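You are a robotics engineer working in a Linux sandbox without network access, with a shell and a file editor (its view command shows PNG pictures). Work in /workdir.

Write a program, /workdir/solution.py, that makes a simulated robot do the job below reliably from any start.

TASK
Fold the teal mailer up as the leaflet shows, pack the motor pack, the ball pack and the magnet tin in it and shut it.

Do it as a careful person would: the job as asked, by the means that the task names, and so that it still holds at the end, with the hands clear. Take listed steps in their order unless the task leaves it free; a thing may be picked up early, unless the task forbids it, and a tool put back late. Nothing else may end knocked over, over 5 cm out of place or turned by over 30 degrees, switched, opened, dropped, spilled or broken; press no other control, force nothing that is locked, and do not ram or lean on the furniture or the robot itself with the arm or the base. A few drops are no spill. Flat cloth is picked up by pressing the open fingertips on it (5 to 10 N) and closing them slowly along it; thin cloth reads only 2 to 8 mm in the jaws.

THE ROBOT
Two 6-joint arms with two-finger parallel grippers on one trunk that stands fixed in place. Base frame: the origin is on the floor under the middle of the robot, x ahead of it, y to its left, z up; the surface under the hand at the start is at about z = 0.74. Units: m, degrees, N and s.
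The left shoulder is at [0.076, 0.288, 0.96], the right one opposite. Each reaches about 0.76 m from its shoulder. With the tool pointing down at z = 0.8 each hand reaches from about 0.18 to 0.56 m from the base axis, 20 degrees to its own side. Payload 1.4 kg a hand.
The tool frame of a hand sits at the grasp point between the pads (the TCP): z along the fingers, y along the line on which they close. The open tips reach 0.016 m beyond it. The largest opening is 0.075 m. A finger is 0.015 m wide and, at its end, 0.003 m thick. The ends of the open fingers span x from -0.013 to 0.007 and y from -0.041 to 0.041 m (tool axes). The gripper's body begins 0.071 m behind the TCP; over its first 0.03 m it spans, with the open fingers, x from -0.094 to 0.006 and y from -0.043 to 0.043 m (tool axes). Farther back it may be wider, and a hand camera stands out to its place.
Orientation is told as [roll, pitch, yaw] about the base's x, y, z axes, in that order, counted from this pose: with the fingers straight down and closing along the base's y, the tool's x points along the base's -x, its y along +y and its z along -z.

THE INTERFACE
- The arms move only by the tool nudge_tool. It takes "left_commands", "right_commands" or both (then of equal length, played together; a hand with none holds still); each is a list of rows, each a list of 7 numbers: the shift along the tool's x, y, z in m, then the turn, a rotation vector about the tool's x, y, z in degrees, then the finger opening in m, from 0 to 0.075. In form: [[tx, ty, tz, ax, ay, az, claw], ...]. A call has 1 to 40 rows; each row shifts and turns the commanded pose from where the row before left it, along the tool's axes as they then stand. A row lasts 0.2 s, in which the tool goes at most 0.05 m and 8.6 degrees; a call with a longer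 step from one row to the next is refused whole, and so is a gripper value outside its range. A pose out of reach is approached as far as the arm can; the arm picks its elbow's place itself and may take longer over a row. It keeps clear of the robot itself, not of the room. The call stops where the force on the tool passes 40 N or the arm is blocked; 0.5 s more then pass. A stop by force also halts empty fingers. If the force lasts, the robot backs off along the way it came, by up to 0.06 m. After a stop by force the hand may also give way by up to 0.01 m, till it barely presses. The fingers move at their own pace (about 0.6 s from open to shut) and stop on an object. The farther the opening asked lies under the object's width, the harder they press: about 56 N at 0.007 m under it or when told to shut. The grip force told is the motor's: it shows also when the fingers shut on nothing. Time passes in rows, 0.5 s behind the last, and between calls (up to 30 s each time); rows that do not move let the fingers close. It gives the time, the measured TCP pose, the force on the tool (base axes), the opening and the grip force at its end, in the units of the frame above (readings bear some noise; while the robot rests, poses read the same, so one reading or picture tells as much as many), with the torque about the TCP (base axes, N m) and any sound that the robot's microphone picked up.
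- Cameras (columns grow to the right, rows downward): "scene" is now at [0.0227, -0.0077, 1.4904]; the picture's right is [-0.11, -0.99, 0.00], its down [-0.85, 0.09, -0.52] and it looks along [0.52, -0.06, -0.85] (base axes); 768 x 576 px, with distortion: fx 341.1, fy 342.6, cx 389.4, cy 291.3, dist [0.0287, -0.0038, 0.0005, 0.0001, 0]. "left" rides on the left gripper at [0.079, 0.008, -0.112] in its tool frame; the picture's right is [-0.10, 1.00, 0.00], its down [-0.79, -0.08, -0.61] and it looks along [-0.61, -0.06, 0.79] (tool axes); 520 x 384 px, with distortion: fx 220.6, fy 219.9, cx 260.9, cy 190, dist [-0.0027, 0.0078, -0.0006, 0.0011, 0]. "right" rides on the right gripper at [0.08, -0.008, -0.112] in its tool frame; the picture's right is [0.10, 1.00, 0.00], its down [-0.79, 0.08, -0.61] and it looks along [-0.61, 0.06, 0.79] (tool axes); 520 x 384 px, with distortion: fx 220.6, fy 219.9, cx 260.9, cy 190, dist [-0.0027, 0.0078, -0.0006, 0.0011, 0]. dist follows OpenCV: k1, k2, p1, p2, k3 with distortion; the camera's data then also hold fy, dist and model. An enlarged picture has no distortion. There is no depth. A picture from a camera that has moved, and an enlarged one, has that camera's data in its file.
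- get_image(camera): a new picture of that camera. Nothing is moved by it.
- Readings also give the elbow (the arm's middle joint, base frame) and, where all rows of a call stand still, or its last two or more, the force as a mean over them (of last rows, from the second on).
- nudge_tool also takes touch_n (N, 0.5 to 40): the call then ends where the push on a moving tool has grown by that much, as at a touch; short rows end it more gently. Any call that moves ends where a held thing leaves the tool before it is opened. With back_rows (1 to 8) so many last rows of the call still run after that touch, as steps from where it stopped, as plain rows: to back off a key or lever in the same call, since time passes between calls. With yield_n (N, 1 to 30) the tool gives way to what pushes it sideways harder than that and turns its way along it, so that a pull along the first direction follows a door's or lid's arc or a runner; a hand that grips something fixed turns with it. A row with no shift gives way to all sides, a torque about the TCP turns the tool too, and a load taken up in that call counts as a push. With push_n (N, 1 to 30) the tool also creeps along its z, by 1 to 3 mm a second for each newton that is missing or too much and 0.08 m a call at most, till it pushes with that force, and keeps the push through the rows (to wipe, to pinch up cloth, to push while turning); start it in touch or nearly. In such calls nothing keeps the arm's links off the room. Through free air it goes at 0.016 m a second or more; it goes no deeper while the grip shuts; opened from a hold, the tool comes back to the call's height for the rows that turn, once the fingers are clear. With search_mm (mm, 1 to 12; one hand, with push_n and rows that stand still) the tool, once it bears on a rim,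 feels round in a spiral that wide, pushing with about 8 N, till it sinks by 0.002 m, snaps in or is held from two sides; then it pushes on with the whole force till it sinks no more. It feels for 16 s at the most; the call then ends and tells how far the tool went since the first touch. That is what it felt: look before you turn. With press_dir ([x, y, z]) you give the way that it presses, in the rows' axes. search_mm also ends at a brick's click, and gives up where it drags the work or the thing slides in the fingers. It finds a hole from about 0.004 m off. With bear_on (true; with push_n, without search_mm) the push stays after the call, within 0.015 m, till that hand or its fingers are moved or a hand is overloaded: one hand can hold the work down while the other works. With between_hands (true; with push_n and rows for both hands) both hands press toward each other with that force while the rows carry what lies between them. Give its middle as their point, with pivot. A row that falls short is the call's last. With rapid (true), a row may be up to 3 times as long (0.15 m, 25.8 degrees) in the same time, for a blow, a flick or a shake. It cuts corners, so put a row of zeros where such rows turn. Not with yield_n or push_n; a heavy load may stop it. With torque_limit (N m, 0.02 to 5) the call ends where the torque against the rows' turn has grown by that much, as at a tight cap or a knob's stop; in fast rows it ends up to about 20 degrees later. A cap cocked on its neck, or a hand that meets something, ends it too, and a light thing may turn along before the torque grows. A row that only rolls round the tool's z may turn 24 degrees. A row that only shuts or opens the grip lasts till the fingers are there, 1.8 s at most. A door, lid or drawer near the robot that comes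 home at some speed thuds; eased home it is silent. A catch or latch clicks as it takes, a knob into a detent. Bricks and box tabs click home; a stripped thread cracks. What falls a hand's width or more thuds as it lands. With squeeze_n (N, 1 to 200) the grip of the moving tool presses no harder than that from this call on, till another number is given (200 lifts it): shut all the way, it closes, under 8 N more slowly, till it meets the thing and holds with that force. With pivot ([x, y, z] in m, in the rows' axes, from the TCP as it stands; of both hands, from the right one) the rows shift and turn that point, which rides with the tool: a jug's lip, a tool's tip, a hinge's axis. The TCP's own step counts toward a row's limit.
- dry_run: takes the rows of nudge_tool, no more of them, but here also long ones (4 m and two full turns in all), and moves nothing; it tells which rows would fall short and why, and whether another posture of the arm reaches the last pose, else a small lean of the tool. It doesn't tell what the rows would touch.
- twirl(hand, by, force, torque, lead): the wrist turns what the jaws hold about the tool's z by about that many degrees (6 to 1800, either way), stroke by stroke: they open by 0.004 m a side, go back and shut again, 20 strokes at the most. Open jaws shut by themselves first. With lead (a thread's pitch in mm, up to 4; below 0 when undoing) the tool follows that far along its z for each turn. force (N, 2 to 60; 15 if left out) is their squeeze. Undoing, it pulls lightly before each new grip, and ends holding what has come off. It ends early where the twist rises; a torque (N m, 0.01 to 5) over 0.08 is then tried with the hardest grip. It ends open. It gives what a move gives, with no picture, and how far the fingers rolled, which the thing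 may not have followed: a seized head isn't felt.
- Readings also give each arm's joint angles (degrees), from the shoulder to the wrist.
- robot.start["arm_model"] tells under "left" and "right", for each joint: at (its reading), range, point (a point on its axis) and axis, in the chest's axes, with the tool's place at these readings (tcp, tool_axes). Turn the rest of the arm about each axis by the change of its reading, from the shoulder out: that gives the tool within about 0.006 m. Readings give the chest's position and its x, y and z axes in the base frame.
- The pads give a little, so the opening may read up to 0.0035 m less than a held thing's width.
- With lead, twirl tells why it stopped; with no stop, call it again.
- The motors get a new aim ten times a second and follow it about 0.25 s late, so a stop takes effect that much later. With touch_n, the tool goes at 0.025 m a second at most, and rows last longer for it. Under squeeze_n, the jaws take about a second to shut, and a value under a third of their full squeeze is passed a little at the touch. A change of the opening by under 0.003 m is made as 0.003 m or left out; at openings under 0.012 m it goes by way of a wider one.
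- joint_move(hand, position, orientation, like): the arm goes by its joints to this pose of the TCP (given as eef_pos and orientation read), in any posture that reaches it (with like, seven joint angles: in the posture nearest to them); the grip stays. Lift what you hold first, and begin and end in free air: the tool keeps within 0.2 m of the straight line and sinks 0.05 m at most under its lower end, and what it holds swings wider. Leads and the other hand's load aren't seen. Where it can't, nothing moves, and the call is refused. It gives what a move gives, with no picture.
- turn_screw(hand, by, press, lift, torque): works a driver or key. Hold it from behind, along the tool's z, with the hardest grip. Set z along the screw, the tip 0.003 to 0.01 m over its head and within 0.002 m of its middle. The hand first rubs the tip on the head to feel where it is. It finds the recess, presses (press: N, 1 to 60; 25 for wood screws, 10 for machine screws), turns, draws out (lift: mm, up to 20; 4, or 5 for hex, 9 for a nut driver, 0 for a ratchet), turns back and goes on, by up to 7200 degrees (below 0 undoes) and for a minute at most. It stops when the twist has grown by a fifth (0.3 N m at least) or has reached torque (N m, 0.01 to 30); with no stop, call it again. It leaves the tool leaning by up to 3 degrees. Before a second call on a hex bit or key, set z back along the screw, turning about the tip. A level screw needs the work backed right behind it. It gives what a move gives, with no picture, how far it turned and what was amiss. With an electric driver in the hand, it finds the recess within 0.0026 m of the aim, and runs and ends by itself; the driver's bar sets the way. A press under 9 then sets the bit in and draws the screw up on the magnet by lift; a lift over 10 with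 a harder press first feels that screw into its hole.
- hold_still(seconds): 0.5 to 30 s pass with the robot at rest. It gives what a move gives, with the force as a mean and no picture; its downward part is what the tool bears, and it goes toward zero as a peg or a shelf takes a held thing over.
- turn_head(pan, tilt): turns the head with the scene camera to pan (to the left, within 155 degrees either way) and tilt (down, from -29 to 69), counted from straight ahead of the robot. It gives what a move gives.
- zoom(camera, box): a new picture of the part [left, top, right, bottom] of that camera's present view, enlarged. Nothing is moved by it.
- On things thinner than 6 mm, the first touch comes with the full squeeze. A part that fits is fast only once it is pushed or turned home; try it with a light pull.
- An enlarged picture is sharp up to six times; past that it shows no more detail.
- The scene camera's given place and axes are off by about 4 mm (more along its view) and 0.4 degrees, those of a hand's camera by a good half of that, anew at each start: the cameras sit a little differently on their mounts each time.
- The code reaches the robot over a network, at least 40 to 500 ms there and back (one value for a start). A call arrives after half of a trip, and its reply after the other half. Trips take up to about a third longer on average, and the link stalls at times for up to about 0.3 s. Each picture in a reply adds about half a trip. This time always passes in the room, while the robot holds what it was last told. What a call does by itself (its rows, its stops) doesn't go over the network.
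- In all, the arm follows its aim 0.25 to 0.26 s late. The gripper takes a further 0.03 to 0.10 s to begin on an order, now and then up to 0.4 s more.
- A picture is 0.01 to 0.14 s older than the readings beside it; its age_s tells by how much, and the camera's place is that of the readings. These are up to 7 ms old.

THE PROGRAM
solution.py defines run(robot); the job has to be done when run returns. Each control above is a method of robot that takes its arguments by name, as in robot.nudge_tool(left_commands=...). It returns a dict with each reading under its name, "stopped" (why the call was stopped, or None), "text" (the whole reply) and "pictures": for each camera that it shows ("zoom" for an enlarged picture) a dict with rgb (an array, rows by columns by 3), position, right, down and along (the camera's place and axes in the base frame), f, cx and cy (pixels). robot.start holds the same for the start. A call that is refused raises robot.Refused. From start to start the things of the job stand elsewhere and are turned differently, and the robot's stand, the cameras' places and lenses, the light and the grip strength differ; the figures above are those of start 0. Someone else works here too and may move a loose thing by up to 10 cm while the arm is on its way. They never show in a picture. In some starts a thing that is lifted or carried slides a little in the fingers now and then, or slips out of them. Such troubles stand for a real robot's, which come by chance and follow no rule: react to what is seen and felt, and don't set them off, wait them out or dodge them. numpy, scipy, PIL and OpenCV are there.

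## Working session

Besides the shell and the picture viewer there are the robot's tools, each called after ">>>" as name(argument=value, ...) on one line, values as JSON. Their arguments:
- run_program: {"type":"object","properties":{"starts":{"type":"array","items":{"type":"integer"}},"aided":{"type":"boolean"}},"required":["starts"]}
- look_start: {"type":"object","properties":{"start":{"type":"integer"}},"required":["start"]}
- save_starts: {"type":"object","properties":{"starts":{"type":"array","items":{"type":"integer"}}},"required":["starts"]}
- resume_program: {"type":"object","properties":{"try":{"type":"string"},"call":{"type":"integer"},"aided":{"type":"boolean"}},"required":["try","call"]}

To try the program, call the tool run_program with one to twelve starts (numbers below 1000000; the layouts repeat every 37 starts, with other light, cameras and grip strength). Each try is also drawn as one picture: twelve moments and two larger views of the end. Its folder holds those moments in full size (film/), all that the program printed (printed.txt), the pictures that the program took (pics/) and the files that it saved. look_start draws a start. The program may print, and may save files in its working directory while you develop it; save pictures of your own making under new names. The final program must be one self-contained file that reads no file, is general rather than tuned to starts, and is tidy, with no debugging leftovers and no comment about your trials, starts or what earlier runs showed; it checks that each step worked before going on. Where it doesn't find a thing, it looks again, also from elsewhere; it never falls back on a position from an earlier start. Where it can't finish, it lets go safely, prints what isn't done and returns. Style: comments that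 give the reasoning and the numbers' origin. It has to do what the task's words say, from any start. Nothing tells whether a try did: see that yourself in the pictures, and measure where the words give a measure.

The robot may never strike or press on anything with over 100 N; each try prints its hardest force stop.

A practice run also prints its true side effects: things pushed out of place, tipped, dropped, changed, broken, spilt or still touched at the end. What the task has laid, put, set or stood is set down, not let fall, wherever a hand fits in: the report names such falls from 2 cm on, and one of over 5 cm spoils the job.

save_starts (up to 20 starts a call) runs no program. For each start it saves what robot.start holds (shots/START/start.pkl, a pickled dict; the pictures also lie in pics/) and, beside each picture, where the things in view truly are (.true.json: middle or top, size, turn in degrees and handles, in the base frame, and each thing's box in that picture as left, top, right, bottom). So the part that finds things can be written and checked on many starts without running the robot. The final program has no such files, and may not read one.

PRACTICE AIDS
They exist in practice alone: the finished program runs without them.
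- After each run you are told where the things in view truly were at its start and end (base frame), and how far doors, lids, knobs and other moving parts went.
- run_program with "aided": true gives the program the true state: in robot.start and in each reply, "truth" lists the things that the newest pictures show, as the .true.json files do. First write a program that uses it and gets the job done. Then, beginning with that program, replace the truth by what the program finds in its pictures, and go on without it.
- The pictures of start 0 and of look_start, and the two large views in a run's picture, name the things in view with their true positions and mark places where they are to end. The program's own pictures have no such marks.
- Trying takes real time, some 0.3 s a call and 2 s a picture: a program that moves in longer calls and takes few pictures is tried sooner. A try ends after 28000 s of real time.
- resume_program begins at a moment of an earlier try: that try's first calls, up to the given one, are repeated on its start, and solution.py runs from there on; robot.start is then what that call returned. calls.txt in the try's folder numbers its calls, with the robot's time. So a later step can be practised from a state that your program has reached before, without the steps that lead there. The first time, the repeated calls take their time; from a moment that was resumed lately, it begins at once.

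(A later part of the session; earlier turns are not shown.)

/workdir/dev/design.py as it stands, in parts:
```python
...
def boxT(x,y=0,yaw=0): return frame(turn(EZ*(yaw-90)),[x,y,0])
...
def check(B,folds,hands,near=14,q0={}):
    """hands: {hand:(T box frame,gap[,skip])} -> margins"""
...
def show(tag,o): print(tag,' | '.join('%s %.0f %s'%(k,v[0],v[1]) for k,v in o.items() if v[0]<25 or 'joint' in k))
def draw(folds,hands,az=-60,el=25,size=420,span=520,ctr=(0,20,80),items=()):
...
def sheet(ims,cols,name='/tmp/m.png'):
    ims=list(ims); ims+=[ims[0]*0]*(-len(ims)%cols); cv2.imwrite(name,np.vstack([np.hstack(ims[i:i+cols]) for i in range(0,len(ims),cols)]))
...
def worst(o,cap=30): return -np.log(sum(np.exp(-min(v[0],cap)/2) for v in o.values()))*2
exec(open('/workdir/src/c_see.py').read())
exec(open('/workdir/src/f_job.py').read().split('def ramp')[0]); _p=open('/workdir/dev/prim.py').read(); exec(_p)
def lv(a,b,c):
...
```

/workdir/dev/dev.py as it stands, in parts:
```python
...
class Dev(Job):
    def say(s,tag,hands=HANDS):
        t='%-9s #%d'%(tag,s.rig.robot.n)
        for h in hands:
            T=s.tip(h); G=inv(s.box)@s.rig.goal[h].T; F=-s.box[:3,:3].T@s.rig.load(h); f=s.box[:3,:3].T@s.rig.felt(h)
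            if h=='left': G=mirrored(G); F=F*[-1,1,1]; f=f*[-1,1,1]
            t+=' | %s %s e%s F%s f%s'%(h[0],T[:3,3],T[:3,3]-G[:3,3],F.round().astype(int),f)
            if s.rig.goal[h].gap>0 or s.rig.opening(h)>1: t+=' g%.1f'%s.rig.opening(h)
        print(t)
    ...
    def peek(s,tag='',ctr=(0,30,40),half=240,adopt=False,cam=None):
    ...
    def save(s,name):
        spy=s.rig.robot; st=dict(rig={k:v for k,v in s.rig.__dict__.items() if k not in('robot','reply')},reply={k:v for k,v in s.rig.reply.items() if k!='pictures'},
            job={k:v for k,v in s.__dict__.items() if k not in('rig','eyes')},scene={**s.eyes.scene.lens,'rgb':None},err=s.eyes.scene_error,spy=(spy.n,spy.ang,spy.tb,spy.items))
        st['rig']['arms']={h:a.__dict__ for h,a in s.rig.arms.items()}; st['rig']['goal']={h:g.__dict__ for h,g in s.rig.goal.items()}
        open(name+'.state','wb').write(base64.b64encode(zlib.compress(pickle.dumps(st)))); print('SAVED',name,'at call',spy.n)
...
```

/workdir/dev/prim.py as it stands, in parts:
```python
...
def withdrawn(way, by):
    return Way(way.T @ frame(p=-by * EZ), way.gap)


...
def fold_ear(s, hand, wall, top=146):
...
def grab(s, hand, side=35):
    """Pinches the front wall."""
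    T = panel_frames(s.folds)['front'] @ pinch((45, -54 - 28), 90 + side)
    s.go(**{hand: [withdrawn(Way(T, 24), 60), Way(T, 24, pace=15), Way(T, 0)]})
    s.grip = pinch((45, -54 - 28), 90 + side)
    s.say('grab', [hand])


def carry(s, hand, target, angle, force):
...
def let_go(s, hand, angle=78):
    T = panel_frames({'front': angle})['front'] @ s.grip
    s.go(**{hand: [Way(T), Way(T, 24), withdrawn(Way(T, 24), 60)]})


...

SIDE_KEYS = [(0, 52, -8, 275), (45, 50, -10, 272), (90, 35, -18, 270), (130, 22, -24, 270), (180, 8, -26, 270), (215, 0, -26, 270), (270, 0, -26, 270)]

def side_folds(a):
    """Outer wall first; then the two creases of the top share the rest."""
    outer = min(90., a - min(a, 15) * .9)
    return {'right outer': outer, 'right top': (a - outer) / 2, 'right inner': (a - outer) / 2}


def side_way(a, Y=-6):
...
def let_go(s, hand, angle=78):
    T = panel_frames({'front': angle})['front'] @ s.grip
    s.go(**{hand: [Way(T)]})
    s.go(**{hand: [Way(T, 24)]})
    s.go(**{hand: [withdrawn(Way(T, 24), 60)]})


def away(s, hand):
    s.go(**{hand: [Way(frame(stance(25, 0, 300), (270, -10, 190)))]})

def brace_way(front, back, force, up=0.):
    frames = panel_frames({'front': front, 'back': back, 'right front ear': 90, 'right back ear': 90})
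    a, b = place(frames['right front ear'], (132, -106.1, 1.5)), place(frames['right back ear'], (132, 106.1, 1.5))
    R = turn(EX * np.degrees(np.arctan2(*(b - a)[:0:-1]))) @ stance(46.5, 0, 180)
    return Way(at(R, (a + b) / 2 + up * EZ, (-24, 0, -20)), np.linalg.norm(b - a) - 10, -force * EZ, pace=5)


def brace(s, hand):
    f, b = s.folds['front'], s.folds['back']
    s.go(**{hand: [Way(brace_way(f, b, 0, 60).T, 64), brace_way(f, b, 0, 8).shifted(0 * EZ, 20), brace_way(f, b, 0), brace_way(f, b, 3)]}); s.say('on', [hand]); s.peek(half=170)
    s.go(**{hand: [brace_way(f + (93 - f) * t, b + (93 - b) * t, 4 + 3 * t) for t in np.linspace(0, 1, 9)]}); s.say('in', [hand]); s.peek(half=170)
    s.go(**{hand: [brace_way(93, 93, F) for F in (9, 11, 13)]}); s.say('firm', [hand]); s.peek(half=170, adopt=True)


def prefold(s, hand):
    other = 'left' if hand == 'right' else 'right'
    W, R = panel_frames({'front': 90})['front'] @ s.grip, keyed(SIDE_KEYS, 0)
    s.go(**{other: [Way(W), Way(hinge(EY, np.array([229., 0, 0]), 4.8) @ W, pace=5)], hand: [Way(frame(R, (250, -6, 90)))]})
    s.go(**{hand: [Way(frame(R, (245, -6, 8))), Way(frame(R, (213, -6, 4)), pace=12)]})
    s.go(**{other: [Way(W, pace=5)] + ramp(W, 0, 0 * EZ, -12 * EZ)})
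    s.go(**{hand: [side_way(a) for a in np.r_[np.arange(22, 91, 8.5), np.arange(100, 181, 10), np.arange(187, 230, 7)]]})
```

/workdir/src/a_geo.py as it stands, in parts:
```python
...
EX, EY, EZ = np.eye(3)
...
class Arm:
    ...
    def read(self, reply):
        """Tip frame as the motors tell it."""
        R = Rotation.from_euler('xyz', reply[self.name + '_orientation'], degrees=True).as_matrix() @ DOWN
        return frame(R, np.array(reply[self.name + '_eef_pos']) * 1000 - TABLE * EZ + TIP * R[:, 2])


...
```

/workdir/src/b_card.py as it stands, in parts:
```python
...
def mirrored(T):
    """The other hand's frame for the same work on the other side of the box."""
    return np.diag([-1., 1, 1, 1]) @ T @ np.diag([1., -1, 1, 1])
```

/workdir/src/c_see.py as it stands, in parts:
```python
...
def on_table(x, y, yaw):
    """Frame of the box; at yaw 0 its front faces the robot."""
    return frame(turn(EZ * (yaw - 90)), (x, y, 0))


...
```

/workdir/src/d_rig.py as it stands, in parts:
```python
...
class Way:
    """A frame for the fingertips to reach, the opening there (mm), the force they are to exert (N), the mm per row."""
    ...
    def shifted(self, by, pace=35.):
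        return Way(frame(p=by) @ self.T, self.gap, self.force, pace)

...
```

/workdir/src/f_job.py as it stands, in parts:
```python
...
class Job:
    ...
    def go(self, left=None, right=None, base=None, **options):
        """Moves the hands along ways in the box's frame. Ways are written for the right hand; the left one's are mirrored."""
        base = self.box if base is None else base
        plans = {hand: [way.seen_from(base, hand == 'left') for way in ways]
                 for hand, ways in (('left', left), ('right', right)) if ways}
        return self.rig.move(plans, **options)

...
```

```bash
cd /workdir && cat runs/042_start19/printed.txt; tail -22 runs/042_start19/solution.py; grep -h -A3 -E "^(120|128|136|144) " runs/038_start19/printed.txt | head -30
```

```text
  ~ box d=[ 1.  1. -0.] tilt 6 F 85 B 66 LO 2 LT 1 LI 0 RFE 88
under     #109 | l [ 48.5 -53.   42.6] e[ 0.4  1.  -2.2] F[ 1 -2  0] f[ 1.9 -0.5  6. ] g2.2 | r [213.6  -5.7   5. ] e[0.6 0.3 1. ] F[-3 -2  1] f[-2.5  0.3 -1.8]
down      #110 | l [ 46.7 -54.2  27.1] e[ 1.7 -0.2 -2.4] F[ -3   1 -15] f[  0.5  -0.  -10.2] g2.2 | r [213.9  -5.6   4.5] e[0.9 0.4 0.5] F[-3 -2  1] f[-2.3  0.3 -1.4]
  ~ box d=[ 0.  1. -0.] tilt 0 F 90 B 66 RFE 88 RBE 88 RO 7 RT 4 RI 4
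90.0      #112 | l [ 46.7 -54.2  27.1] e[ 1.7 -0.2 -2.4] F[ -1   1 -14] f[  0.6   0.1 -10.1] g2.2 | r [115.6  -5.4 116.2] e[-1.8  0.6  2.8] F[-1 -6  1] f[-3.4  0.8 -3.4]
  ~ box d=[ 0.  1. -0.] tilt 0 F 90 B 66 RFE 88 RBE 88 RO 76 RT 7 RI 6
180       #114 | l [ 46.6 -54.2  27.1] e[ 1.6 -0.2 -2.4] F[ -3   2 -15] f[  0.8   0.1 -10. ] g2.2 | r [79.5 -6.6 69.1] e[-0.9 -1.6 -0.5] F[-2  2 -3] f[ 0.1  0.7 -4.8] g62.6
  ~ box d=[ 0.  1. -0.] tilt 0 F 90 B 66 RFE 89 RBE 89 RO 85 RT 73 RI 18
229       #116 | l [ 46.3 -54.3  27.2] e[ 1.3 -0.3 -2.3] F[ -6   2 -13] f[  0.6   0.  -10. ] g2.2 | r [80.4 -4.9 37.9] e[-0.6  1.1  1.1] F[-2  2 -4] f[-0.4  0.8 -4.1] g37.8
  ~ box d=[ 0.  1. -0.] tilt 0 F 90 B 66 RFE 90 RBE 93 RO 90 RT 53 RI 86
270       #118 | l [ 46.3 -53.9  27.1] e[ 1.3  0.1 -2.4] F[ -4   2 -13] f[ 0.8  0.  -9.6] g2.2 | r [92.6 -4.5 33.2] e[-2.4  1.5 10.5] F[ -2   8 -29] f[ -4.3   9.1 -28.5] g18.4
  ~ box d=[ 0.  1. -0.] tilt 0 F 90 B 66 RFE 90 RBE 89 RO 90 RT 47 RI 114
squeeze   #120 | l [ 46.3 -53.9  27.1] e[ 1.3  0.1 -2.4] F[ -4   1 -12] f[ 0.8  0.  -9.6] g2.2 | r [92.6 -4.5 33.1] e[-2.3  1.5 10.4] F[ -2   7 -28] f[ -4.3   8.8 -28.4] g16.7
  ~ box d=[ 0.  1. -0.] tilt 0 F 90 B 66 RFE 90 RBE 90 RO 90 RT 47 RI 116
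push      #122 | l [ 46.3 -53.9  27.1] e[ 1.3  0.1 -2.4] F[ -5   1 -12] f[ 0.7 -0.1 -9.7] g2.2 | r [94.7 -7.2 28.3] e[-0.3 -1.2  5.6] F[ -3   9 -34] f[ -3.1   6.6 -30.6] g16.2
  ~ box d=[ 0.  1. -0.] tilt 0 F 90 B 67 RFE 90 RBE 90 RO 90 RT 54 RI 124
SAVED sq at call 124
   !! 125 stopped in row 8 (right hand): the held thing left the tool; the commanded pose is now the measured one
  ~ box d=[12.  -2.2 -2. ] tilt 2 F 89 B 66 LO 2 LT 1 RFE 88 RBE 83 RO 52 RT 33 RI 73
SAVED rs at call 126
    if a <= 180:
        T = behind(folds, 'right inner', R, (212, Y))
        gap = np.interp(a, [120, 170], [0, 62])
        return Way(T @ frame(p=gap / 2 * np.sign(R[0, 1]) * EY), gap, force, pace=10)
    tip = place(F, (212, Y, 0))
    outside = 99.8 + np.interp(a, [180, 195, 225], [10, 8, 0])
    gap = outside - tip[0]
    return Way(frame(R, ((outside + tip[0]) / 2, Y, tip[2] + 2)), gap, force * [0, 0, 1], pace=6)
STATE='eJzFWglYE9f2ZwkoiBSXqlWrqaJSK5GwBHB5d6y2U6WuKH+sWgxkIIkhiVnYii2lpbhEbev4XKpV26e21ae2UvfnjRW1LsUVCwoqaguICoK4tLa8e+fOhAQIYl+/7z8fHzNz77nnnt+553fuMskSLT/5sgt3zWMDLO4GVRKLH0RyQ7KRPGmYRBN50sqTGVbpYXGTm1hLN605WZ8uiUvQGRhJslljUskNBnk6a/GJMzAJOq3RZDAnmNhlrMWDk2Qt7bQKIrKMjXLJYUe7xrO57BQ2IMo1yjOHVfpYPBSmdD2Dm7glRrAL5pNad4vrCHbChAnjGtDF/YtyMbHxC0YHvVGW0XVb7kgqp2rynj4er1BT9vTJqTo7leLgnJlK3ufGUC/PXPpDvXIkxaJmFk+NKlllMrLKDkpfbIbSz2ZElNtHrLLHgtGzOQVZ8Vbuvp4hCl1iyHvWLP7dhdyvNal3iXGspxIpvp2tPTFEr1NpnRjiTgz5mOiZQBRYDVQIvhISqVX4mh5Nrcb3lwx8B3P4+tnkPlxP7ifnUYn4KjATeS859dMpdOW9R+rrUkl55CwKF5/q+g6pP9UoT4CmEcNF8jSmLWY3vWrg3DO+IcsWXQUDBzzYeuTnKiDUPGv5ypczu+N3r3fyFny66CpkpSmKn2TjYEYnWdziNxmQeITpoFymBO2L30+vbqgGxGyTTqdpwWxRlIiYnZXiu27s/YZqqA4+euzkK3Lwg7tRNSCagQU9h/+038NIjWtQTBw0Qg4uHppWcw+pVf9r5eVvFivh6C59a0f/Pps693v/wOrXGHAh5K64zyolFGlzcPdwasnq4aEJOsql1auGmOnBGAw6Qwt2ds4hzl2vWvjlPM1ZcMG7l2j58GvgYO6ZgpE77oCNF7r4uxnaW/0M7jdvD2qAnttcA/WnvKzvjQgo/aKoFnZLWzht/+g/4DexFfss3u0oUVH0/dn1R0FGuI7196qAxxQTF0n7bYARmdmGgNRTYPuL91aev1sHt8WdK9w3yY2K8bj5/qgtZfDFJYVMSvZB6GP6zwupOSs4q80WD5Q5lFyeULZTUsr2LYQHsT+IxBZFdd1Gl2VMDaXewQ/fTKP6YhpLpthYy8XmToqLOeWL/990Vfo/A0+tAk853g2MJndfA69xDhWK6/snEIyHk0l5xDzCu60pPPZYK/c+NZPXm0bKQ6KJ/J5UomdnCuHpqlhev5lY/MpfoCgoUo0t+TivDJ7+dGR24eZbNso9a/mU9aPPZm++BXte2TXyF1SfPzhCv+9nA6wNvvfD0EszQIdXp4VtOJQK/MZN+a4YcYSzOLg1dg4Y6iWuQZIdcmd4S3dp4EcbXsv6dPsM8G7SDv/CB0aqV9il7R9s0MB5bG3ZacTOxZukI3flp4Ljv37p8WpyrFU5Z+PXu0Qz4Um3Mb3SD6aCqukqrmdJ+Cbp6TVKyqXVi7BTGemclxd/rIyv/fUI8Krb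Ny9/zHXgndiFNb+VD+r7D/6tj+tjMGagx8OvVzxH3c6+uD5s3E5wZG5XkdeQLpRhysMe5033QcHr9b6Tf3WzLkxasiX+TikY+vb2GYVbyuGSq26vHU9bDsLmfJQ25+Qj0NBrzcylRyvA2b7fD7jV3c1afpdKiexUBse4NHz47mcFYMsJr34DVu8nvETETNaZtYSYHq25d92c2robNXvgz4ybbHFEJSx+O3C5znADUj5Jv+y3RlPgSYFZVFwN9i8Rf3sycyfUjL9w5hv/7TDoZbNn8f+9RG3K6XMj+4MZYNhw0ffjFt2Ary7v+ISNqQRbPx5a83FDnLVN7qVas7DvQ9j/q8d7wPyKtffdgivhkLzg5/Zn3IC+xpWHf98WTelmjyioKKoG33sWXT7ZLg/s2nbRPL743yBod9KgSwF9rL91HVy8ZuJMsGPKdL/cT27AS1W9I/MnV4LMYSv6aqvaZqHZIjIyT3Pn847rF+ULLa1espKD68cXddkP74g7LTxaUA3efqc8L/vSGri55MHYznVGyt+/05Vhv6BJbv/9Y2Uj8sD444nLd9ZegS4pO76lsydTGc91M6z6/AoMujNMYpXvhPf/XGU4+2cVnG0tju3445C2xbNTh2ciCx97nh751fxq6O6nm3l07xEY0/34uX5/5EB5+y9ernqcTk15YJxhGLsXXvOf4jn8i2ugoa7KJ25QFbj9oq7jgowEq7LvvJWr9hyCy9aOGnvixC0QMK6beOGda/Bs6fmB0y/FtslCs6WdXmc0mQ2MM58L88opdcqYB+UUlfHvxytXfRlJxXr2GQxnxlH+P9+clP2kH5V7anHsL/MnUv8oN8lfSqetzvAL+v65ebD3wTduQy+Pr8qCz42hSkrOXRP7xlKTft9hPjzjdcp1gXHcoN8A9eaIC8v3lQZY+fBI0sk1xFS8Znad6nTFgT2ctbA0Lihm7gEB8Velm3ouYVeO4F53mKjXc5+f/q7sFmg3s2vIwE2fjEgfm/nowFvXIVef9TolvAv1vDxfP7JNHra4J8n1aEVu8UjUGRKYFux1z+Gs7dGyFoLcItLLUWOaGpXFlZqVFHbCitYIPeVK6d6l66rhku7/iI3pdxjuFuUfWr1lPfzwyWRL5fl0qmbvo41+ZQegYs+IA/ck14FoyZ2CN5+/BZ7vntxX5Kawfvc4OvGYaR/UqwcE/3izEqTsZjqPy74Oxx5Zm//TWtu83joDPqeFAuW6lqH3cArdxYVTsakRNU64BkavSed2TO2MJp1ezyjYCWj1yaSZ2Nj+7i4uJlUyE2ccJg4OCZaEeePtVRzDJMahMB8mnhEkCQkJChkiDpIEyUJk+B4eLouYRcR0BhVKPnKTSqdFooEhEiQYiLWgW0SoJIQXSzWojKY4bjSxWJAkAuuJHCKWhkqCeBn0Z9IZ5poZrk8pUoD+R5B+hd70jFalTRqGy4KCg0lhkkFu1Au6QyMFAGq8lxHLtUkaBqMICcF9BsuwYtQa9RwcJgkdIo7EBbIQSTDqL1QmEXAxmnhdKjEkPIRrEhyMpKUSaWT4LG9uZengolBpaBixWBYRjsUjQiNCBUFHJ4WFS5BEYLgE+TJMIhOEmrgoGHuHc1GgFLuRCNn7CHUWJIDBzzYhey/xRQ4+CpEhH5HyJk4iAxMqxY7h9EbKsJWhoXg80ajiQZFKJZE2D9i8FBwWRkYMhYqU81NYBC8l5joxiuUajS5VLBejzKkVy+N1ZpPYpGTEeA80yCjOEOsSkSZpCMEjlQbhwEhQMkaTGDlZJUQYHvmgYIKYc5BMkMJ7QCQxQ0oqyD8kO2sINhCPOF+GC2x6hJpZs7yVjFwh1su1Q8QmlcaEO0NYkT9kyF+zWIsnYQlKKMl+HLUsPvZMYWexATQo7P/FmtTVc2iw441uNZ6L99Kg4vKirXN9djIWv6aE4VpYvbmVeCJtpUh2oK3TunBraqGFXWBwLWAlt7ReTYPb3L7lJ5oaQqjPWHwdmURs2svLw2PeI/Vf/uxNg217Jlfl9NnD8Aj4gGFpEO9xwPVL7VC+Z7uoQajfsBLUnZrRi+uGon4lQKhhL5D+hIxEU3HTSQnVj2wXaGoib5OVJvAZix3viNlHA/w7pLnTNDi1tb10YGU6DeoGVqZd+OM+Y+noQEAifin3FTefsftoeGTFg1fU5YU0qBrY/dB/NnZmLJ2a0ZBY/GYxb0QffgyoboI1nZqRkoxWOx6AzffwPnlgLM81oSgZrA8zyuhtXd9pdAb8XHB+Rwe6sjYRoXNH979KwsPSuTlzHcOCGrOT2Njo/9iBPL7X+RijKB9ivnWQYH4HO0oTj56JXlI3Xt2NhueZPxZe2ltPg1riY8Yy9BmZTfw9W4jwGVlCvDoSnAAZLLte1Xt0IJ0l2A/uCi6z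ozqW5cys4aVscAGvgMHVjaVN5RiHzprJMcg6x4xAImCQ4OZJ63kQHiaD2aTEtY1nkpYOJkauESfLVRrGgHJHAoo8A8/HorzIWL/4CTQw8bEByg+m/IgKGbSUV2XwUse7YWePo8H+jTeiHxYU00C5zHRA/e5vjMU9XZ7K0lZ+OYEmcmwcWi55J+p0OPr0cRlER/m2rrgL9HB0c/Xa7wIZM14B3bR4J+tQjCJkCXNY5a+c6NnL/c78MvtVGpx7Owxk3vkEtUGdIhsYZQUnsJ3YSIMNSsMOcf4aGnyqXbF44tXhjPIWbeU3+sqqKBflbce+K0YtCI86+pXQd2c7x4hVWqNKgbzljozmnVP/w9KZAQ/sncPbzttxGDvh8WUa5HH3/lz3vCv4LrziUUQ6oCvdcML6QWcdDU4jaMh+pBXr9I0RtH6L42vybRrw7KTBJwQmVk/JXJyjw2M5/ryArps9ukSDDnE0FRkj2FE4tOe6gynHaaCPH3/u3tdPUHseBd4Vp6CoRtGEWITuInmaimc2K7iiWQhbPPSqFJ2Jn3vwuCmNdsrLd72GgaOI0SJS01TMbBIxXkalmSQeQsyYrCZ6eTQ97dHg/MxDYuQGGyLfGFGPZWYawOGKt3pvbY8QkfBmLO2Ucq2CpCdO9MIfdciekzT4AeUQFGVIlI9oudrFFZnFQ1e7oReuRfPkKZBTLRJkbAbsxQNxrhZpzf8MUeYRo/Z0tcOkbse3aBtakuA0KoU4FSdnHu1VHiTcJ7CkCtNm1AJG7cOpJ1KYFoq3aGgVY1OmIinNotHL3/d0BhQKUW+bLuAdPFOPnGsH9CqXe9+mYZ4QDlWdOQbyQIV5/i8BjUdksR/Wy3zSgbuFNUMFR5yXHIBeQqGL8COpKI6kNKj09C8d2nO9U6DFwlqkEWgfzLi+dkBLSQkNd/FTOqggKwAeKDWtjpvgng60V7P4RXMTerSnZNEH2IuTaHCIxpx+ozEbOwlKgYSAbRKddhBsSm1xIlCRH6vj/8NYYevFOGEKCHAAhr9Jw/ym84mTQRAQwNYQCEoPk2nATilBcD6kjYPQuzkClVbbdBQEAvzIZYkv7Lqzi7diEl00PEnmhEYpZ/H2TFDzS3F6Tm0KNavNGaQFqC0EHI8QWoVA+juGS1C6mxstt2bD1ebk0Ks5hmZJ/yLXh48d74Wkbz9aRYLdu/l8+LR833yxDFrI95yuF+37dsj3bc8OLzTLDs2YhZcAn22iwREcnfWH/57cYFMqzNeOQyXkyKcDeN4eAJfB7eOshCRsGmQK+6cKPKXo/+XMeMFm2GyZ0Wh8SQ88hO/RII0MZVPjqUkWbj/xV7zfdA4qIUsjGtiIUoEH+uFphygrIWVoVYEXPb+XIymSfJ2uKoQ5yLa8AM3noBJ+ewf2CutixzmoLQmcMVvc1bp47tzNPV6X1uqX3vIc/Uy/UXNA7b1Cxf2GattXqxPxpcWpsjSKL4cdPyJyQv0/rw6tv+zfAF2aXH/ig307Pa1fwpfeRJ1GQX5k4cGR3m7NKMLDw9oG2OKO1kasbR+MNiFmXA0eEYXkJMIuczTubjs6DrbNlRYvwkFyEiEUejdO23al7blSzFQbXXhJbmpBkjfI9MTvyu0NERKExbfJ0qexhj+44k3hUye/Q7bZIhR7kWLOGGFWFGR5a7J47GaLKFVu0LcaCCu0mYckaOA+6PB5lNddS+MA/mPdhvH360EGKYeCnFBtmn7lzJObD5sFgjDAzxQIoiSDyrmZ+DuB8B2Ab5fl5DuArd5BPmuqVSjnu21i9qOnmCt8ifEwoo019x3G0t52iOD8zDxrN5V9/dh8wN9h6fcfZp7Z+ZAPfvJ7AeetKwdK22/tfQLmdisueBhdbTOZeEyhS22t63lndk6v33sbXpm7cMnN2mOgZvPRqPAFxZB0Ldfo8CbDaeul0Sb/FQ1FIPHhTfmGi3mw9tz4eL/YO6S1ayIKXfMWEnhuCWnoLS2GO/BBb+nozRBKOOqWiN/Mh4mkSKEytgTXg/QZMHE7y8xPWAuOLJWmBr6kg0++vod6pUDg6N5V12U9gQN8tHtVMBrW4mmQK1Ry9OAhT+IOSwGXxPudtbgbkuLZCSglMoaWfksifOOanbq9zGv5cfBayrbCojofalBytuw3nciafPdM8fCaPeCbvpFLT50sBF1XXi1V3rzIfy8y6tORFjWOAycsbSUPPAOBm6dF50mkacL8XzPZ35ZRW0xuradz81M+wYnTKCLYldyDcrkffNgWRFEuuRxJ7Q+e7A7L7Isdz8qcH0vZn5U5P5sSzsr486m2nJXZzqvsz5GQseoSvJqwK1Nfse1YnR4vqa8JMs5PmNTXuZUTf8ikvuGK/aW+KTRsftSE/CVP0jIobFRaRzc2Fju68SLnDQUN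besawUB7N258H++vetk9CCYKblRQbXejYK3ZxJol/wV0MBkU'
def main(s):
    W=panel_frames({'front':90})['front']@s.grip
    R=keyed(SIDE_KEYS,0)
    s.go(left=[Way(W),Way(hinge(EY,np.array([229.,0,0]),4.8)@W,pace=5)],right=[Way(frame(R,(250,-6,90)))]); s.peek()
    s.go(right=[Way(frame(R,(245,-6,8))),Way(frame(R,(213,-6,4)),pace=12)]); s.say('under')
    s.go(left=[Way(W,pace=5)]+ramp(W,0,0*EZ,-12*EZ)); s.say('down'); s.peek()
    for aa in (np.arange(22,91,8.5),np.arange(100,181,10),np.arange(187,230,7),np.arange(237,271,11)):
        s.go(right=[side_way(a) for a in aa]); s.say(str(aa[-1])); s.peek(half=170,ctr=(50,0,60))
    w=side_way(270); s.go(right=[Way(w.T,0)]); s.say('squeeze'); s.peek(half=170,ctr=(50,0,60))
    s.go(right=[Way(w.T,0,-10*EZ)]); s.say('push'); s.rig.rest(8); s.peek(half=170,ctr=(50,0,60))
    s.save('sq')
    s.go(right=[Way(w.T,0),Way(w.T,25),withdrawn(Way(w.T,25),70),Way(frame(stance(20,0,0),(260,0,200)))]); s.peek(half=170,ctr=(50,0,60))
    s.save('rs')
120       #76 | r [ 46.2 -38.9  24.5] e[ 1.2  1.1 -1.2] F[ 0  2 -7] f[-1.2 -0.5 -6.3] g2.2
[ 0.5 -0.4  0.3]
  ~ box d=[-0.8  1.5  0.2] tilt 0 F 119 B 3 LID -3 RO 1
  ~ box d=[1.2 1.4 0.2] tilt 9 F 70 B 10 RO 1
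128       #82 | r [ 50.1 -29.9  13.3] e[  5.1   6.9 -10.2] F[ 0  2 -2] f[-0.6 -1.1 -3. ] g2.2
[ 3.8 -1.   1.9]
  ~ box d=[ 1.6 16.4  2.2] tilt 1 F 124 B 11 LBE 1 LO 1 RO 0
  ~ box d=[ 6.  -2.7 -0.8] tilt 12 F 73 B 14 LO 1
136       #88 | r [ 48.7 -28.2  15.2] e[ 3.7  5.7 -5.8] F[  0   3 -12] f[-3.2 -1.6 -9.3] g2.2
[3.4 0.1 2.4]
  ~ box d=[ 3.8 20.4  1.2] tilt 5 F 125 B 16 LFE -1 LBE 1 LO 1 RO 1
  ~ box d=[ 9.  -4.8 -0.8] tilt 12 F 74 B 16 LFE -1 LO 1
144       #94 | r [ 48.  -21.9   9.1] e[ 3.   9.5 -8.9] F[  1   0 -18] f[ -4.2  -4.5 -11.1] g2.4
[5.2 0.9 2.6]
  ~ box d=[ 6.  27.3  1.2] tilt 2 F 134 B 16 LID -1 LFE -1 LBE 1 LO 1 RFE -1 RO 1
  ~ box d=[13.  -3.9 -0.8] tilt 11 F 77 B 16 LFE -1 LBE 1 LO 1 RFE -1
```

```bash
cd /workdir && python3 - <<'E'
s=open('dev/prim.py').read()
s=s.replace("""    s.go(**{hand: [withdrawn(Way(T, 24), 60)]})


def away""","""    s.go(**{hand: [withdrawn(Way(T, 24), 60)]})
    s.folds['front'] = 76.


def away""")
open('dev/prim.py','w').write(s)
E
cat > dev/x9.py <<'E'
def main(s):
    grab(s,'right'); carry(s,'right',on_table(385,0,0),90,12); s.peek(adopt=True)
    for wall in ('front','back'): fold_ear(s,'left',wall)
    let_go(s,'right'); away(s,'right'); away(s,'left'); s.peek(adopt=True); s.folds['front']=76
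    grab(s,'left'); carry(s,'left',None,90,12); s.peek(adopt=True)
    for wall in ('front','back'): fold_ear(s,'right',wall)
    s.peek(adopt=True); s.save('ears')
    prefold(s,'right'); s.peek(); s.say('str')
    let_go(s,'left'); away(s,'left'); s.peek(adopt=True); s.say('free')
    s.save('pre')
E
./mk x9 runs/040_start19/b2.state
cat > /tmp/d.py <<'E'
exec(open('/workdir/dev/design.py').read())
f={'front':76,'back':65,**{f'{s} {w} ear':90 for s in('left','right') for w in('front','back')},**side_folds(229)}
w=side_way(229); ims=[]
for a,b in((76,65),(92,92)):
    f.update(front=a,back=b); bw=brace_way(a,b,0); H={'left':(mirrored(bw.T),bw.gap,('left front ear','left back ear')),'right':(w.T,w.gap,('right inner','right outer','right top'))}
    show(str(bw.gap),check(boxT(385),f,H)); ims+=[draw(f,H,az=-90,el=20,span=480),draw(f,H,az=-150,el=40,span=400)]
sheet(ims,2)
E
python3 /tmp/d.py
```

```text
Traceback (most recent call last):
  File "/tmp/d.py", line 3, in <module>
    w=side_way(229); ims=[]
  File "<string>", line 153, in side_way
NameError: name 'Way' is not defined. Did you mean: 'away'?
```

>>> resume_program(try="runs/040_start19", call=89, aided=true)

```text
start 19: the program ran to its end; ended at 310 s after 45 calls; force stops 0; side effects: mailer right side is still touched; mailer right inner is still touched; picture: runs/044_start19/film.png
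truly, at the start (base frame, m): teal mailer middle [0.336, -0.001, 0.741], turned -78.0 degrees; motor pack middle [0.279, 0.287, 0.749], turned -99.0 degrees; teal mailer inside top [0.34, 0.0, 0.743], turned -78.0 degrees; ball pack middle [0.417, 0.238, 0.748], turned 21.0 degrees; magnet tin middle [0.353, -0.45, 0.748], turned -162.0 degrees; teal mailer right outer wall middle [0.363, -0.128, 0.741], turned to -0.0 degrees (shut 90.0, open 0.0); teal mailer right front ear middle [0.278, -0.135, 0.741], turned to -0.0 degrees (shut 90.0, open 0.0); teal mailer right wall top middle [0.37, -0.162, 0.741], turned to 0.0 degrees (shut 90.0, open 0.0); teal mailer right inner wall middle [0.377, -0.196, 0.741], turned to 0.0 degrees (shut 90.0, open 0.0); teal mailer front wall middle [0.252, -0.019, 0.741], turned to 0.0 degrees (shut 90.0, open 0.0); teal mailer right back ear middle [0.443, -0.1, 0.741], turned to 0.0 degrees (shut 90.0, open 0.0); teal mailer back wall middle [0.419, 0.017, 0.741], turned to -0.0 degrees (shut 90.0, open 0.0); teal mailer left outer wall middle [0.308, 0.126, 0.741], turned to -0.0 degrees (shut 90.0, open 0.0); teal mailer left wall top middle [0.301, 0.16, 0.741], turned to 0.0 degrees (shut 90.0, open 0.0); teal mailer left inner wall middle [0.294, 0.194, 0.741], turned to 0.0 degrees (shut 90.0, open 0.0); teal mailer left front ear middle [0.229, 0.097, 0.741], turned to -0.0 degrees (shut 90.0, open 0.0)
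truly, at the end (base frame, m): teal mailer middle [0.384, 0.008, 0.741], turned -88.0 degrees; motor pack middle [0.279, 0.287, 0.749], turned -99.0 degrees; teal mailer inside top [0.388, 0.008, 0.743], turned -88.0 degrees; ball pack middle [0.463, 0.245, 0.748], turned 17.0 degrees; magnet tin middle [0.353, -0.45, 0.748], turned -162.0 degrees; teal mailer right inner wall middle [0.387, -0.065, 0.786], turned to 82.8 degrees (shut 90.0, open 0.0); teal mailer right wall top middle [0.388, -0.088, 0.807], turned to 55.1 degrees (shut 90.0, open 0.0); teal mailer right outer wall middle [0.388, -0.091, 0.773], turned to 89.5 degrees (shut 90.0, open 0.0); teal mailer right front ear middle [0.351, -0.088, 0.776], turned to 90.8 degrees (shut 90.0, open 0.0); teal mailer front wall middle [0.324, 0.006, 0.772], turned to 78.0 degrees (shut 90.0, open 0.0); teal mailer back wall middle [0.453, 0.01, 0.77], turned to 63.0 degrees (shut 90.0, open 0.0); teal mailer right lid wing middle [0.495, -0.099, 0.845], turned to -0.4 degrees (shut 90.0, open 0.0); teal mailer lid middle [0.49, 0.012, 0.845], turned to 0.4 degrees (shut 90.0, open 0.0); teal mailer left front ear middle [0.344, 0.101, 0.776], turned to 89.7 degrees (shut 90.0, open 0.0); teal mailer left back ear middle [0.427, 0.105, 0.779], turned to 87.4 degrees (shut 90.0, open 0.0); teal mailer tuck flap middle [0.526, 0.013, 0.917], turned to 1.3 degrees (shut 90.0, open 0.0)
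truly, parts that move: teal mailer right outer wall turns from 90 (shut) to 0 (open) degrees: -0 at the start, -0 to 89.7 on the way, 89.5 at the end; teal mailer right front ear turns from 90 (shut) to 0 (open) degrees: -0 at the start, -0 to 147.2 on the way, 90.8 at the end; teal mailer right wall top turns from 90 (shut) to 0 (open) degrees: 0 at the start, 0 to 56.5 on the way, 55.1 at the end; teal mailer right inner wall turns from 90 (shut) to 0 (open) degrees: 0 at the start, 0 to 82.8 on the way, 82.8 at the end; teal mailer front wall turns from 90 (shut) to 0 (open) degrees: 0 at the start, 0 to 90.1 on the way, 78 at the end; teal mailer right back ear turns from 90 (shut) to 0 (open) degrees: 0 at the start, 0 to 145.2 on the way, 91.9 at the end; teal mailer back wall turns from 90 (shut) to 0 (open) degrees: -0 at the start, -0 to 73.1 on the way, 63 at the end; teal mailer left outer wall turns from 90 (shut) to 0 (open) degrees: -0 at the start, -0 to 3.9 on the way, 0.4 at the end
grab      #90 | r [ 45.3 -59.4  28.2] e[ 0.3  1.6 -0.4] F[-1  0  0] f[ 3.2 -1.3  5.4] g2.2
carry     #93 | r [ 47.7 -54.5  26.6] e[ 2.7 -0.5 -2.9] F[  2   0 -10] f[  0.3  -0.1 -10.2] g2.2
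  ~ box d=[-1.1 -0.6  0.2] tilt 0 F 90 B 70 LI 1
by        #95 | l [131.8 -73.5  20.2] e[-1.2 -0.   0.7] F[-1  2 -3] f[-0.6  0.3 -0.2]
ear       #96 | l [ 65.6 -29.9  19.4] e[-2.  -3.3 -0.2] F[ 0 -3  1] f[ 1.6 -0.7  2.8]
  ~ box d=[ 0.  0. -0.] tilt 0 F 90 B 70 LFE 151 LI 1
by        #100 | l [131.8  79.6  11.5] e[-1.2  1.6 -0.5] F[ 0  3 -2] f[1.  0.2 0.8]
ear       #101 | l [66.3 39.5 26.2] e[ 0.6  2.5 -0.5] F[-3 -1  0] f[-0.7  1.4  0.2]
  ~ box d=[ 1. -0. -0.] tilt 0 F 90 B 68 LID 1 LFE 90 LBE 147 LW 2 LI 0
  ~ box d=[ 0.  0. -0.] tilt 0 LFE 90 LBE 87 LW -0 LI 0
grab      #111 | l [ 43.3 -60.8  28.2] e[-1.7 -0.1 -0.5] F[-1  2 -1] f[ 2.2 -0.9  5.6] g2.2
carry     #112 | l [ 44.2 -53.2  27.2] e[-0.8  0.8 -2.3] F[  1  -1 -15] f[ 1.5 -0.9 -7.5] g2.2
  ~ box d=[ 2.  1. -0.] tilt 0 F 89 B 64 LID 0 LFE 90 LBE 87 LW -0 LI 0
by        #114 | r [134.  -73.9  21.6] e[ 1.  -0.2  2.4] F[-1  0 -3] f[-13.4   2.9 -12.8]
ear       #115 | r [ 67.3 -29.1  21.7] e[-0.3 -2.3  1.7] F[-2  3 -1] f[-2.8 -1.3 -2.5]
  ~ box d=[ 0.  0. -0.] tilt 0 F 89 B 64 LFE 90 LBE 87 RFE 147
by        #119 | r [134.6  80.4  11. ] e[1.5 0.9 1.8] F[ 0 -3  0] f[-2.7 -0.1 -1.7]
ear       #120 | r [66.8 42.7 27.7] e[ 1.2  2.8 -0.6] F[-2  0 -4] f[-1.4  0.8 -0.5]
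  ~ box d=[-1.  1.  1.] tilt 0 F 89 B 63 LFE 90 LBE 87 RFE 88 RBE 145 RW 1
  ~ box d=[-1.  1.  1.] tilt 0 F 89 LFE 90 LBE 87 RFE 88 RBE 85
SAVED ears at call 124
  ~ box d=[-1.  0. -0.] tilt 0 F 90 B 63 LFE 90 LBE 87 LO 1 RFE 90 RBE 92 RO 90 RT 56 RI 81
str       #129 | l [ 45.5 -55.3  26.9] e[ 0.5 -1.3 -2.6] F[ -4   1 -16] f[ 1.1  0.2 -8.6] g2.2 | r [80.7 -6.2 39.4] e[-0.3 -0.2  2.6] F[ 0  1 -6] f[-1.2  2.6 -9.4] g37.8
  ~ box d=[-1. -1. -0.] tilt 0 F 78 B 63 LFE 90 LBE 87 RFE 91 RBE 92 RO 90 RT 55 RI 83
free      #134 | l [268.3  -8.5 188. ] e[-0.7  0.5 -2. ] F[0 1 1] f[0.6 0.2 3.8] | r [81.8 -5.2 39. ] e[-0.2 -0.2  2.2] F[-1  2 -4] f[-1.1  2.3 -8.4] g37.8
SAVED pre at call 134
```

```bash
cd /workdir && sed -i "s#^exec(open('/workdir/src/c_see.py').read())#exec(open('/workdir/src/c_see.py').read()); exec(open('/workdir/src/d_rig.py').read())#" dev/design.py && python3 /tmp/d.py
```

```text
63.26493205440208 l joint 10 J6 [ 13  35 124   6  46 108] | r joint 57 J3 [ 38  27 118  14 106  35] | r card 3 right front ear [  6 -19 -16]
20.4085512441863 l joint 10 J6 [ 13  37 124   7  45 108] | l card 5 left wing [   6  -43 -104] | r joint 57 J3 [ 38  27 118  14 106  35] | r card 0 lid [-94  19 -68]
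```

View /tmp/m.png

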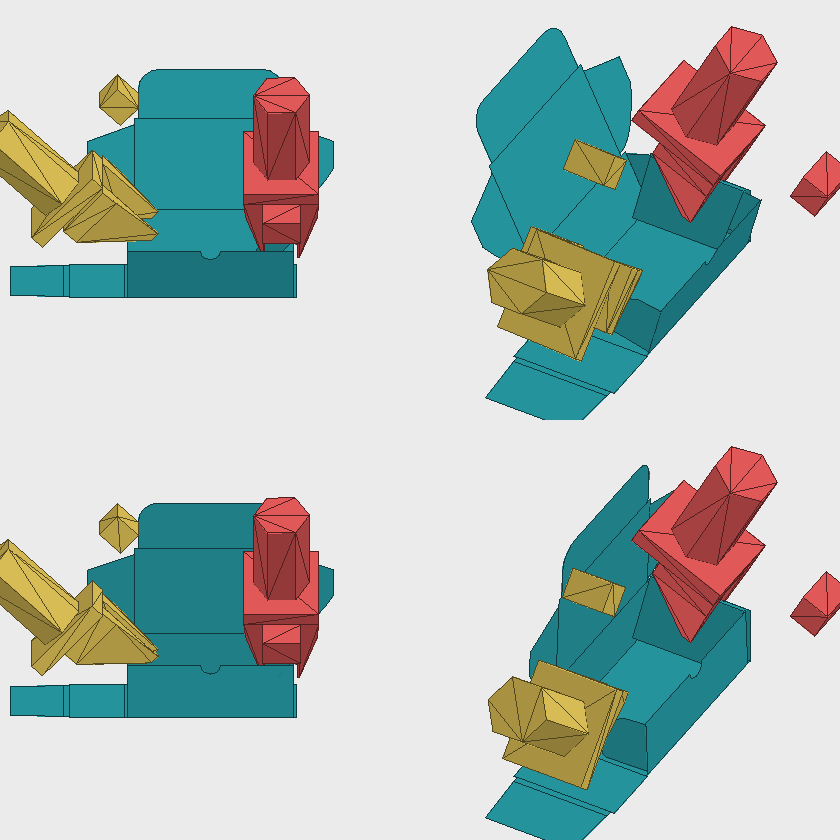

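```bash
cd /workdir && sed -i "s/(180, 8, -26, 270), (215, 0, -26, 270), (270, 0, -26, 270)/(180, 8, -28, 270), (215, 0, -33, 270), (270, 0, -33, 270)/" dev/prim.py && cat > dev/x10.py <<'E'
def main(s):
    s.go(right=[side_way(229)])
    brace(s,'left'); s.save('braced')
    for a in (240,250,260,270):
        s.go(right=[side_way(a)],squeeze_n=12); s.say(str(a)); s.peek(half=170)
    w=side_way(270); s.go(right=[Way(w.T,0,-8*EZ)],squeeze_n=20); s.say('squeeze'); s.peek(half=170)
    s.save('sq')
E
./mk x10 runs/044_start19/pre.state
```

```text
(no output)
```

>>> resume_program(try="runs/044_start19", call=134, aided=true)

```text
start 19: the program ran to its end; ended at 327 s after 17 calls; force stops 0; side effects: mailer right side is still touched; mailer right inner is still touched; mailer left back ear is still touched; picture: runs/045_start19/film.png
truly, at the start (base frame, m): teal mailer middle [0.336, -0.001, 0.741], turned -78.0 degrees; motor pack middle [0.279, 0.287, 0.749], turned -99.0 degrees; teal mailer inside top [0.34, 0.0, 0.743], turned -78.0 degrees; ball pack middle [0.417, 0.238, 0.748], turned 21.0 degrees; magnet tin middle [0.353, -0.45, 0.748], turned -162.0 degrees; teal mailer right outer wall middle [0.363, -0.128, 0.741], turned to -0.0 degrees (shut 90.0, open 0.0); teal mailer right front ear middle [0.278, -0.135, 0.741], turned to -0.0 degrees (shut 90.0, open 0.0); teal mailer right wall top middle [0.37, -0.162, 0.741], turned to 0.0 degrees (shut 90.0, open 0.0); teal mailer right inner wall middle [0.377, -0.196, 0.741], turned to 0.0 degrees (shut 90.0, open 0.0); teal mailer front wall middle [0.252, -0.019, 0.741], turned to 0.0 degrees (shut 90.0, open 0.0); teal mailer right back ear middle [0.443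, -0.1, 0.741], turned to 0.0 degrees (shut 90.0, open 0.0); teal mailer back wall middle [0.419, 0.017, 0.741], turned to -0.0 degrees (shut 90.0, open 0.0); teal mailer left outer wall middle [0.308, 0.126, 0.741], turned to -0.0 degrees (shut 90.0, open 0.0); teal mailer left wall top middle [0.301, 0.16, 0.741], turned to 0.0 degrees (shut 90.0, open 0.0); teal mailer left inner wall middle [0.294, 0.194, 0.741], turned to 0.0 degrees (shut 90.0, open 0.0); teal mailer left front ear middle [0.229, 0.097, 0.741], turned to -0.0 degrees (shut 90.0, open 0.0)
truly, at the end (base frame, m): teal mailer middle [0.377, 0.007, 0.741], turned -85.0 degrees; motor pack middle [0.279, 0.287, 0.749], turned -99.0 degrees; teal mailer inside top [0.381, 0.007, 0.743], turned -85.0 degrees; ball pack middle [0.463, 0.245, 0.748], turned 17.0 degrees; magnet tin middle [0.353, -0.45, 0.748], turned -162.0 degrees; teal mailer right inner wall middle [0.385, -0.073, 0.781], turned to 110.4 degrees (shut 90.0, open 0.0); teal mailer right outer wall middle [0.386, -0.091, 0.773], turned to 89.3 degrees (shut 90.0, open 0.0); teal mailer right front ear middle [0.348, -0.091, 0.776], turned to 89.3 degrees (shut 90.0, open 0.0); teal mailer right wall top middle [0.386, -0.089, 0.807], turned to 44.6 degrees (shut 90.0, open 0.0); teal mailer left back ear middle [0.414, 0.103, 0.779], turned to 96.6 degrees (shut 90.0, open 0.0); teal mailer left front ear middle [0.331, 0.098, 0.776], turned to 89.8 degrees (shut 90.0, open 0.0); teal mailer left lid wing middle [0.47, 0.127, 0.846], turned to -0.4 degrees (shut 90.0, open 0.0); teal mailer back wall middle [0.445, 0.013, 0.77], turned to 64.2 degrees (shut 90.0, open 0.0); teal mailer left outer wall middle [0.365, 0.136, 0.742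], turned to 0.2 degrees (shut 90.0, open 0.0); teal mailer front wall middle [0.316, 0.001, 0.772], turned to 76.6 degrees (shut 90.0, open 0.0); teal mailer lid middle [0.481, 0.017, 0.846], turned to 0.3 degrees (shut 90.0, open 0.0)
truly, parts that move: teal mailer right outer wall turns from 90 (shut) to 0 (open) degrees: -0 at the start, -0 to 89.7 on the way, 89.3 at the end; teal mailer right front ear turns from 90 (shut) to 0 (open) degrees: -0 at the start, -0 to 147.2 on the way, 89.3 at the end; teal mailer right wall top turns from 90 (shut) to 0 (open) degrees: 0 at the start, 0 to 56.5 on the way, 44.6 at the end; teal mailer right inner wall turns from 90 (shut) to 0 (open) degrees: 0 at the start, 0 to 110.4 on the way, 110.4 at the end; teal mailer front wall turns from 90 (shut) to 0 (open) degrees: 0 at the start, 0 to 90.1 on the way, 76.6 at the end; teal mailer right back ear turns from 90 (shut) to 0 (open) degrees: 0 at the start, 0 to 145.2 on the way, 89.4 at the end; teal mailer back wall turns from 90 (shut) to 0 (open) degrees: -0 at the start, -0 to 73.1 on the way, 64.2 at the end; teal mailer left outer wall turns from 90 (shut) to 0 (open) degrees: -0 at the start, -0 to 3.9 on the way, 0.2 at the end
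on        #136 | l [63.2  8.1 64.1] e[-0.8  0.3 -1.9] F[-1  0 -5] f[ 3.5 -0.4 -0.3] g63.7
  ~ box d=[ 0.  0. -0.] tilt 0 F 78 B 63 LFE 91 LBE 88 RFE 89 RBE 91 RO 89 RT 54 RI 87
in        #138 | l [59.9 13.5 63.7] e[-4.1 13.5  8.4] F[  0  -1 -12] f[ 3.3 -4.2 -8.6] g18.6
  ~ box d=[ 0.8 -7.   3. ] tilt 0 F 77 B 63 LFE 90 LBE 96 RFE 89 RBE 90 RO 89 RT 53 RI 88
firm      #140 | l [60.6 12.2 61.7] e[-3.4 12.2  6.5] F[ -1   0 -19] f[  2.   -2.8 -14.3] g18.6
  ~ box d=[ 0.8 -7.   3. ] tilt 0 F 77 B 64 LFE 90 LBE 96 RFE 89 RBE 90 RO 89 RT 53 RI 88
SAVED braced at call 141
240       #142 | l [60.1 22.  61.8] e[-4.2 11.6  6.6] F[  0  -1 -18] f[  2.5  -2.8 -14.3] g18.6 | r [85.1 -3.5 34.2] e[0.9 2.5 3.2] F[-3  4 -7] f[-1.6  2.5 -8.7] g31.1
  ~ box d=[ 0.  0. -0.] tilt 0 F 77 B 64 LFE 90 LBE 96 RFE 90 RBE 90 RO 89 RT 50 RI 99
250       #144 | l [60.1 21.9 61.8] e[-4.2 11.5  6.5] F[  0   0 -16] f[  2.9  -2.9 -14.2] g18.6 | r [87.  -3.2 32.6] e[-0.5  2.8  5.6] F[ -2   4 -13] f[ -2.9   6.2 -15.3] g27.8
  ~ box d=[ 0.  0. -0.] tilt 0 F 77 B 64 LFE 90 LBE 96 RFE 89 RBE 89 RO 89 RT 47 RI 106
260       #146 | l [60.1 21.9 61.7] e[-4.2 11.5  6.4] F[  1  -1 -17] f[  3.1  -2.9 -14.1] g18.6 | r [87.6 -2.1 31.1] e[-3.5  3.9  6.9] F[  1   5 -15] f[ -2.5   6.7 -17.2] g27.8
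  ~ box d=[ 0.  0. -0.] tilt 0 F 77 B 64 LFE 90 LBE 96 RFE 89 RBE 89 RO 89 RT 46 RI 107
270       #148 | l [59.8 21.1 61.2] e[-4.4 10.7  6. ] F[ -1  -3 -15] f[  4.   -3.1 -13.5] g18.6 | r [87.7 -1.8 30.2] e[-7.2  4.2  7.5] F[  1   6 -16] f[ -1.9   7.4 -17.5] g27.8
  ~ box d=[ 0.  0. -0.] tilt 0 F 77 B 64 LFE 90 LBE 96 RFE 89 RBE 89 RO 89 RT 46 RI 108
squeeze   #150 | l [59.8 21.9 61.5] e[-4.5 11.5  6.2] F[  0   0 -15] f[  4.1  -3.5 -13.5] g18.6 | r [88.5 -2.9 28.5] e[-6.4  3.1  5.8] F[ -1   4 -21] f[ -1.8   7.3 -25.2] g26.2
  ~ box d=[ 0.  0. -0.] tilt 0 F 77 B 64 LFE 90 LBE 97 RFE 89 RBE 89 RO 89 RT 45 RI 110
SAVED sq at call 151
```

```bash
cd /workdir && cat > dev/x10.py <<'E'
def main(s):
    s.go(right=[Way(side_way(a).T,side_way(a).gap) for a in (215,200,185,170)]+[side_way(170).shifted(25*EZ+40*EX),side_way(170).shifted(70*EZ+80*EX)]); s.peek(adopt=True); s.save('loose')
    brace(s,'left'); s.save('braced')
E
./mk x10 runs/044_start19/pre.state
```

```text
(no output)
```

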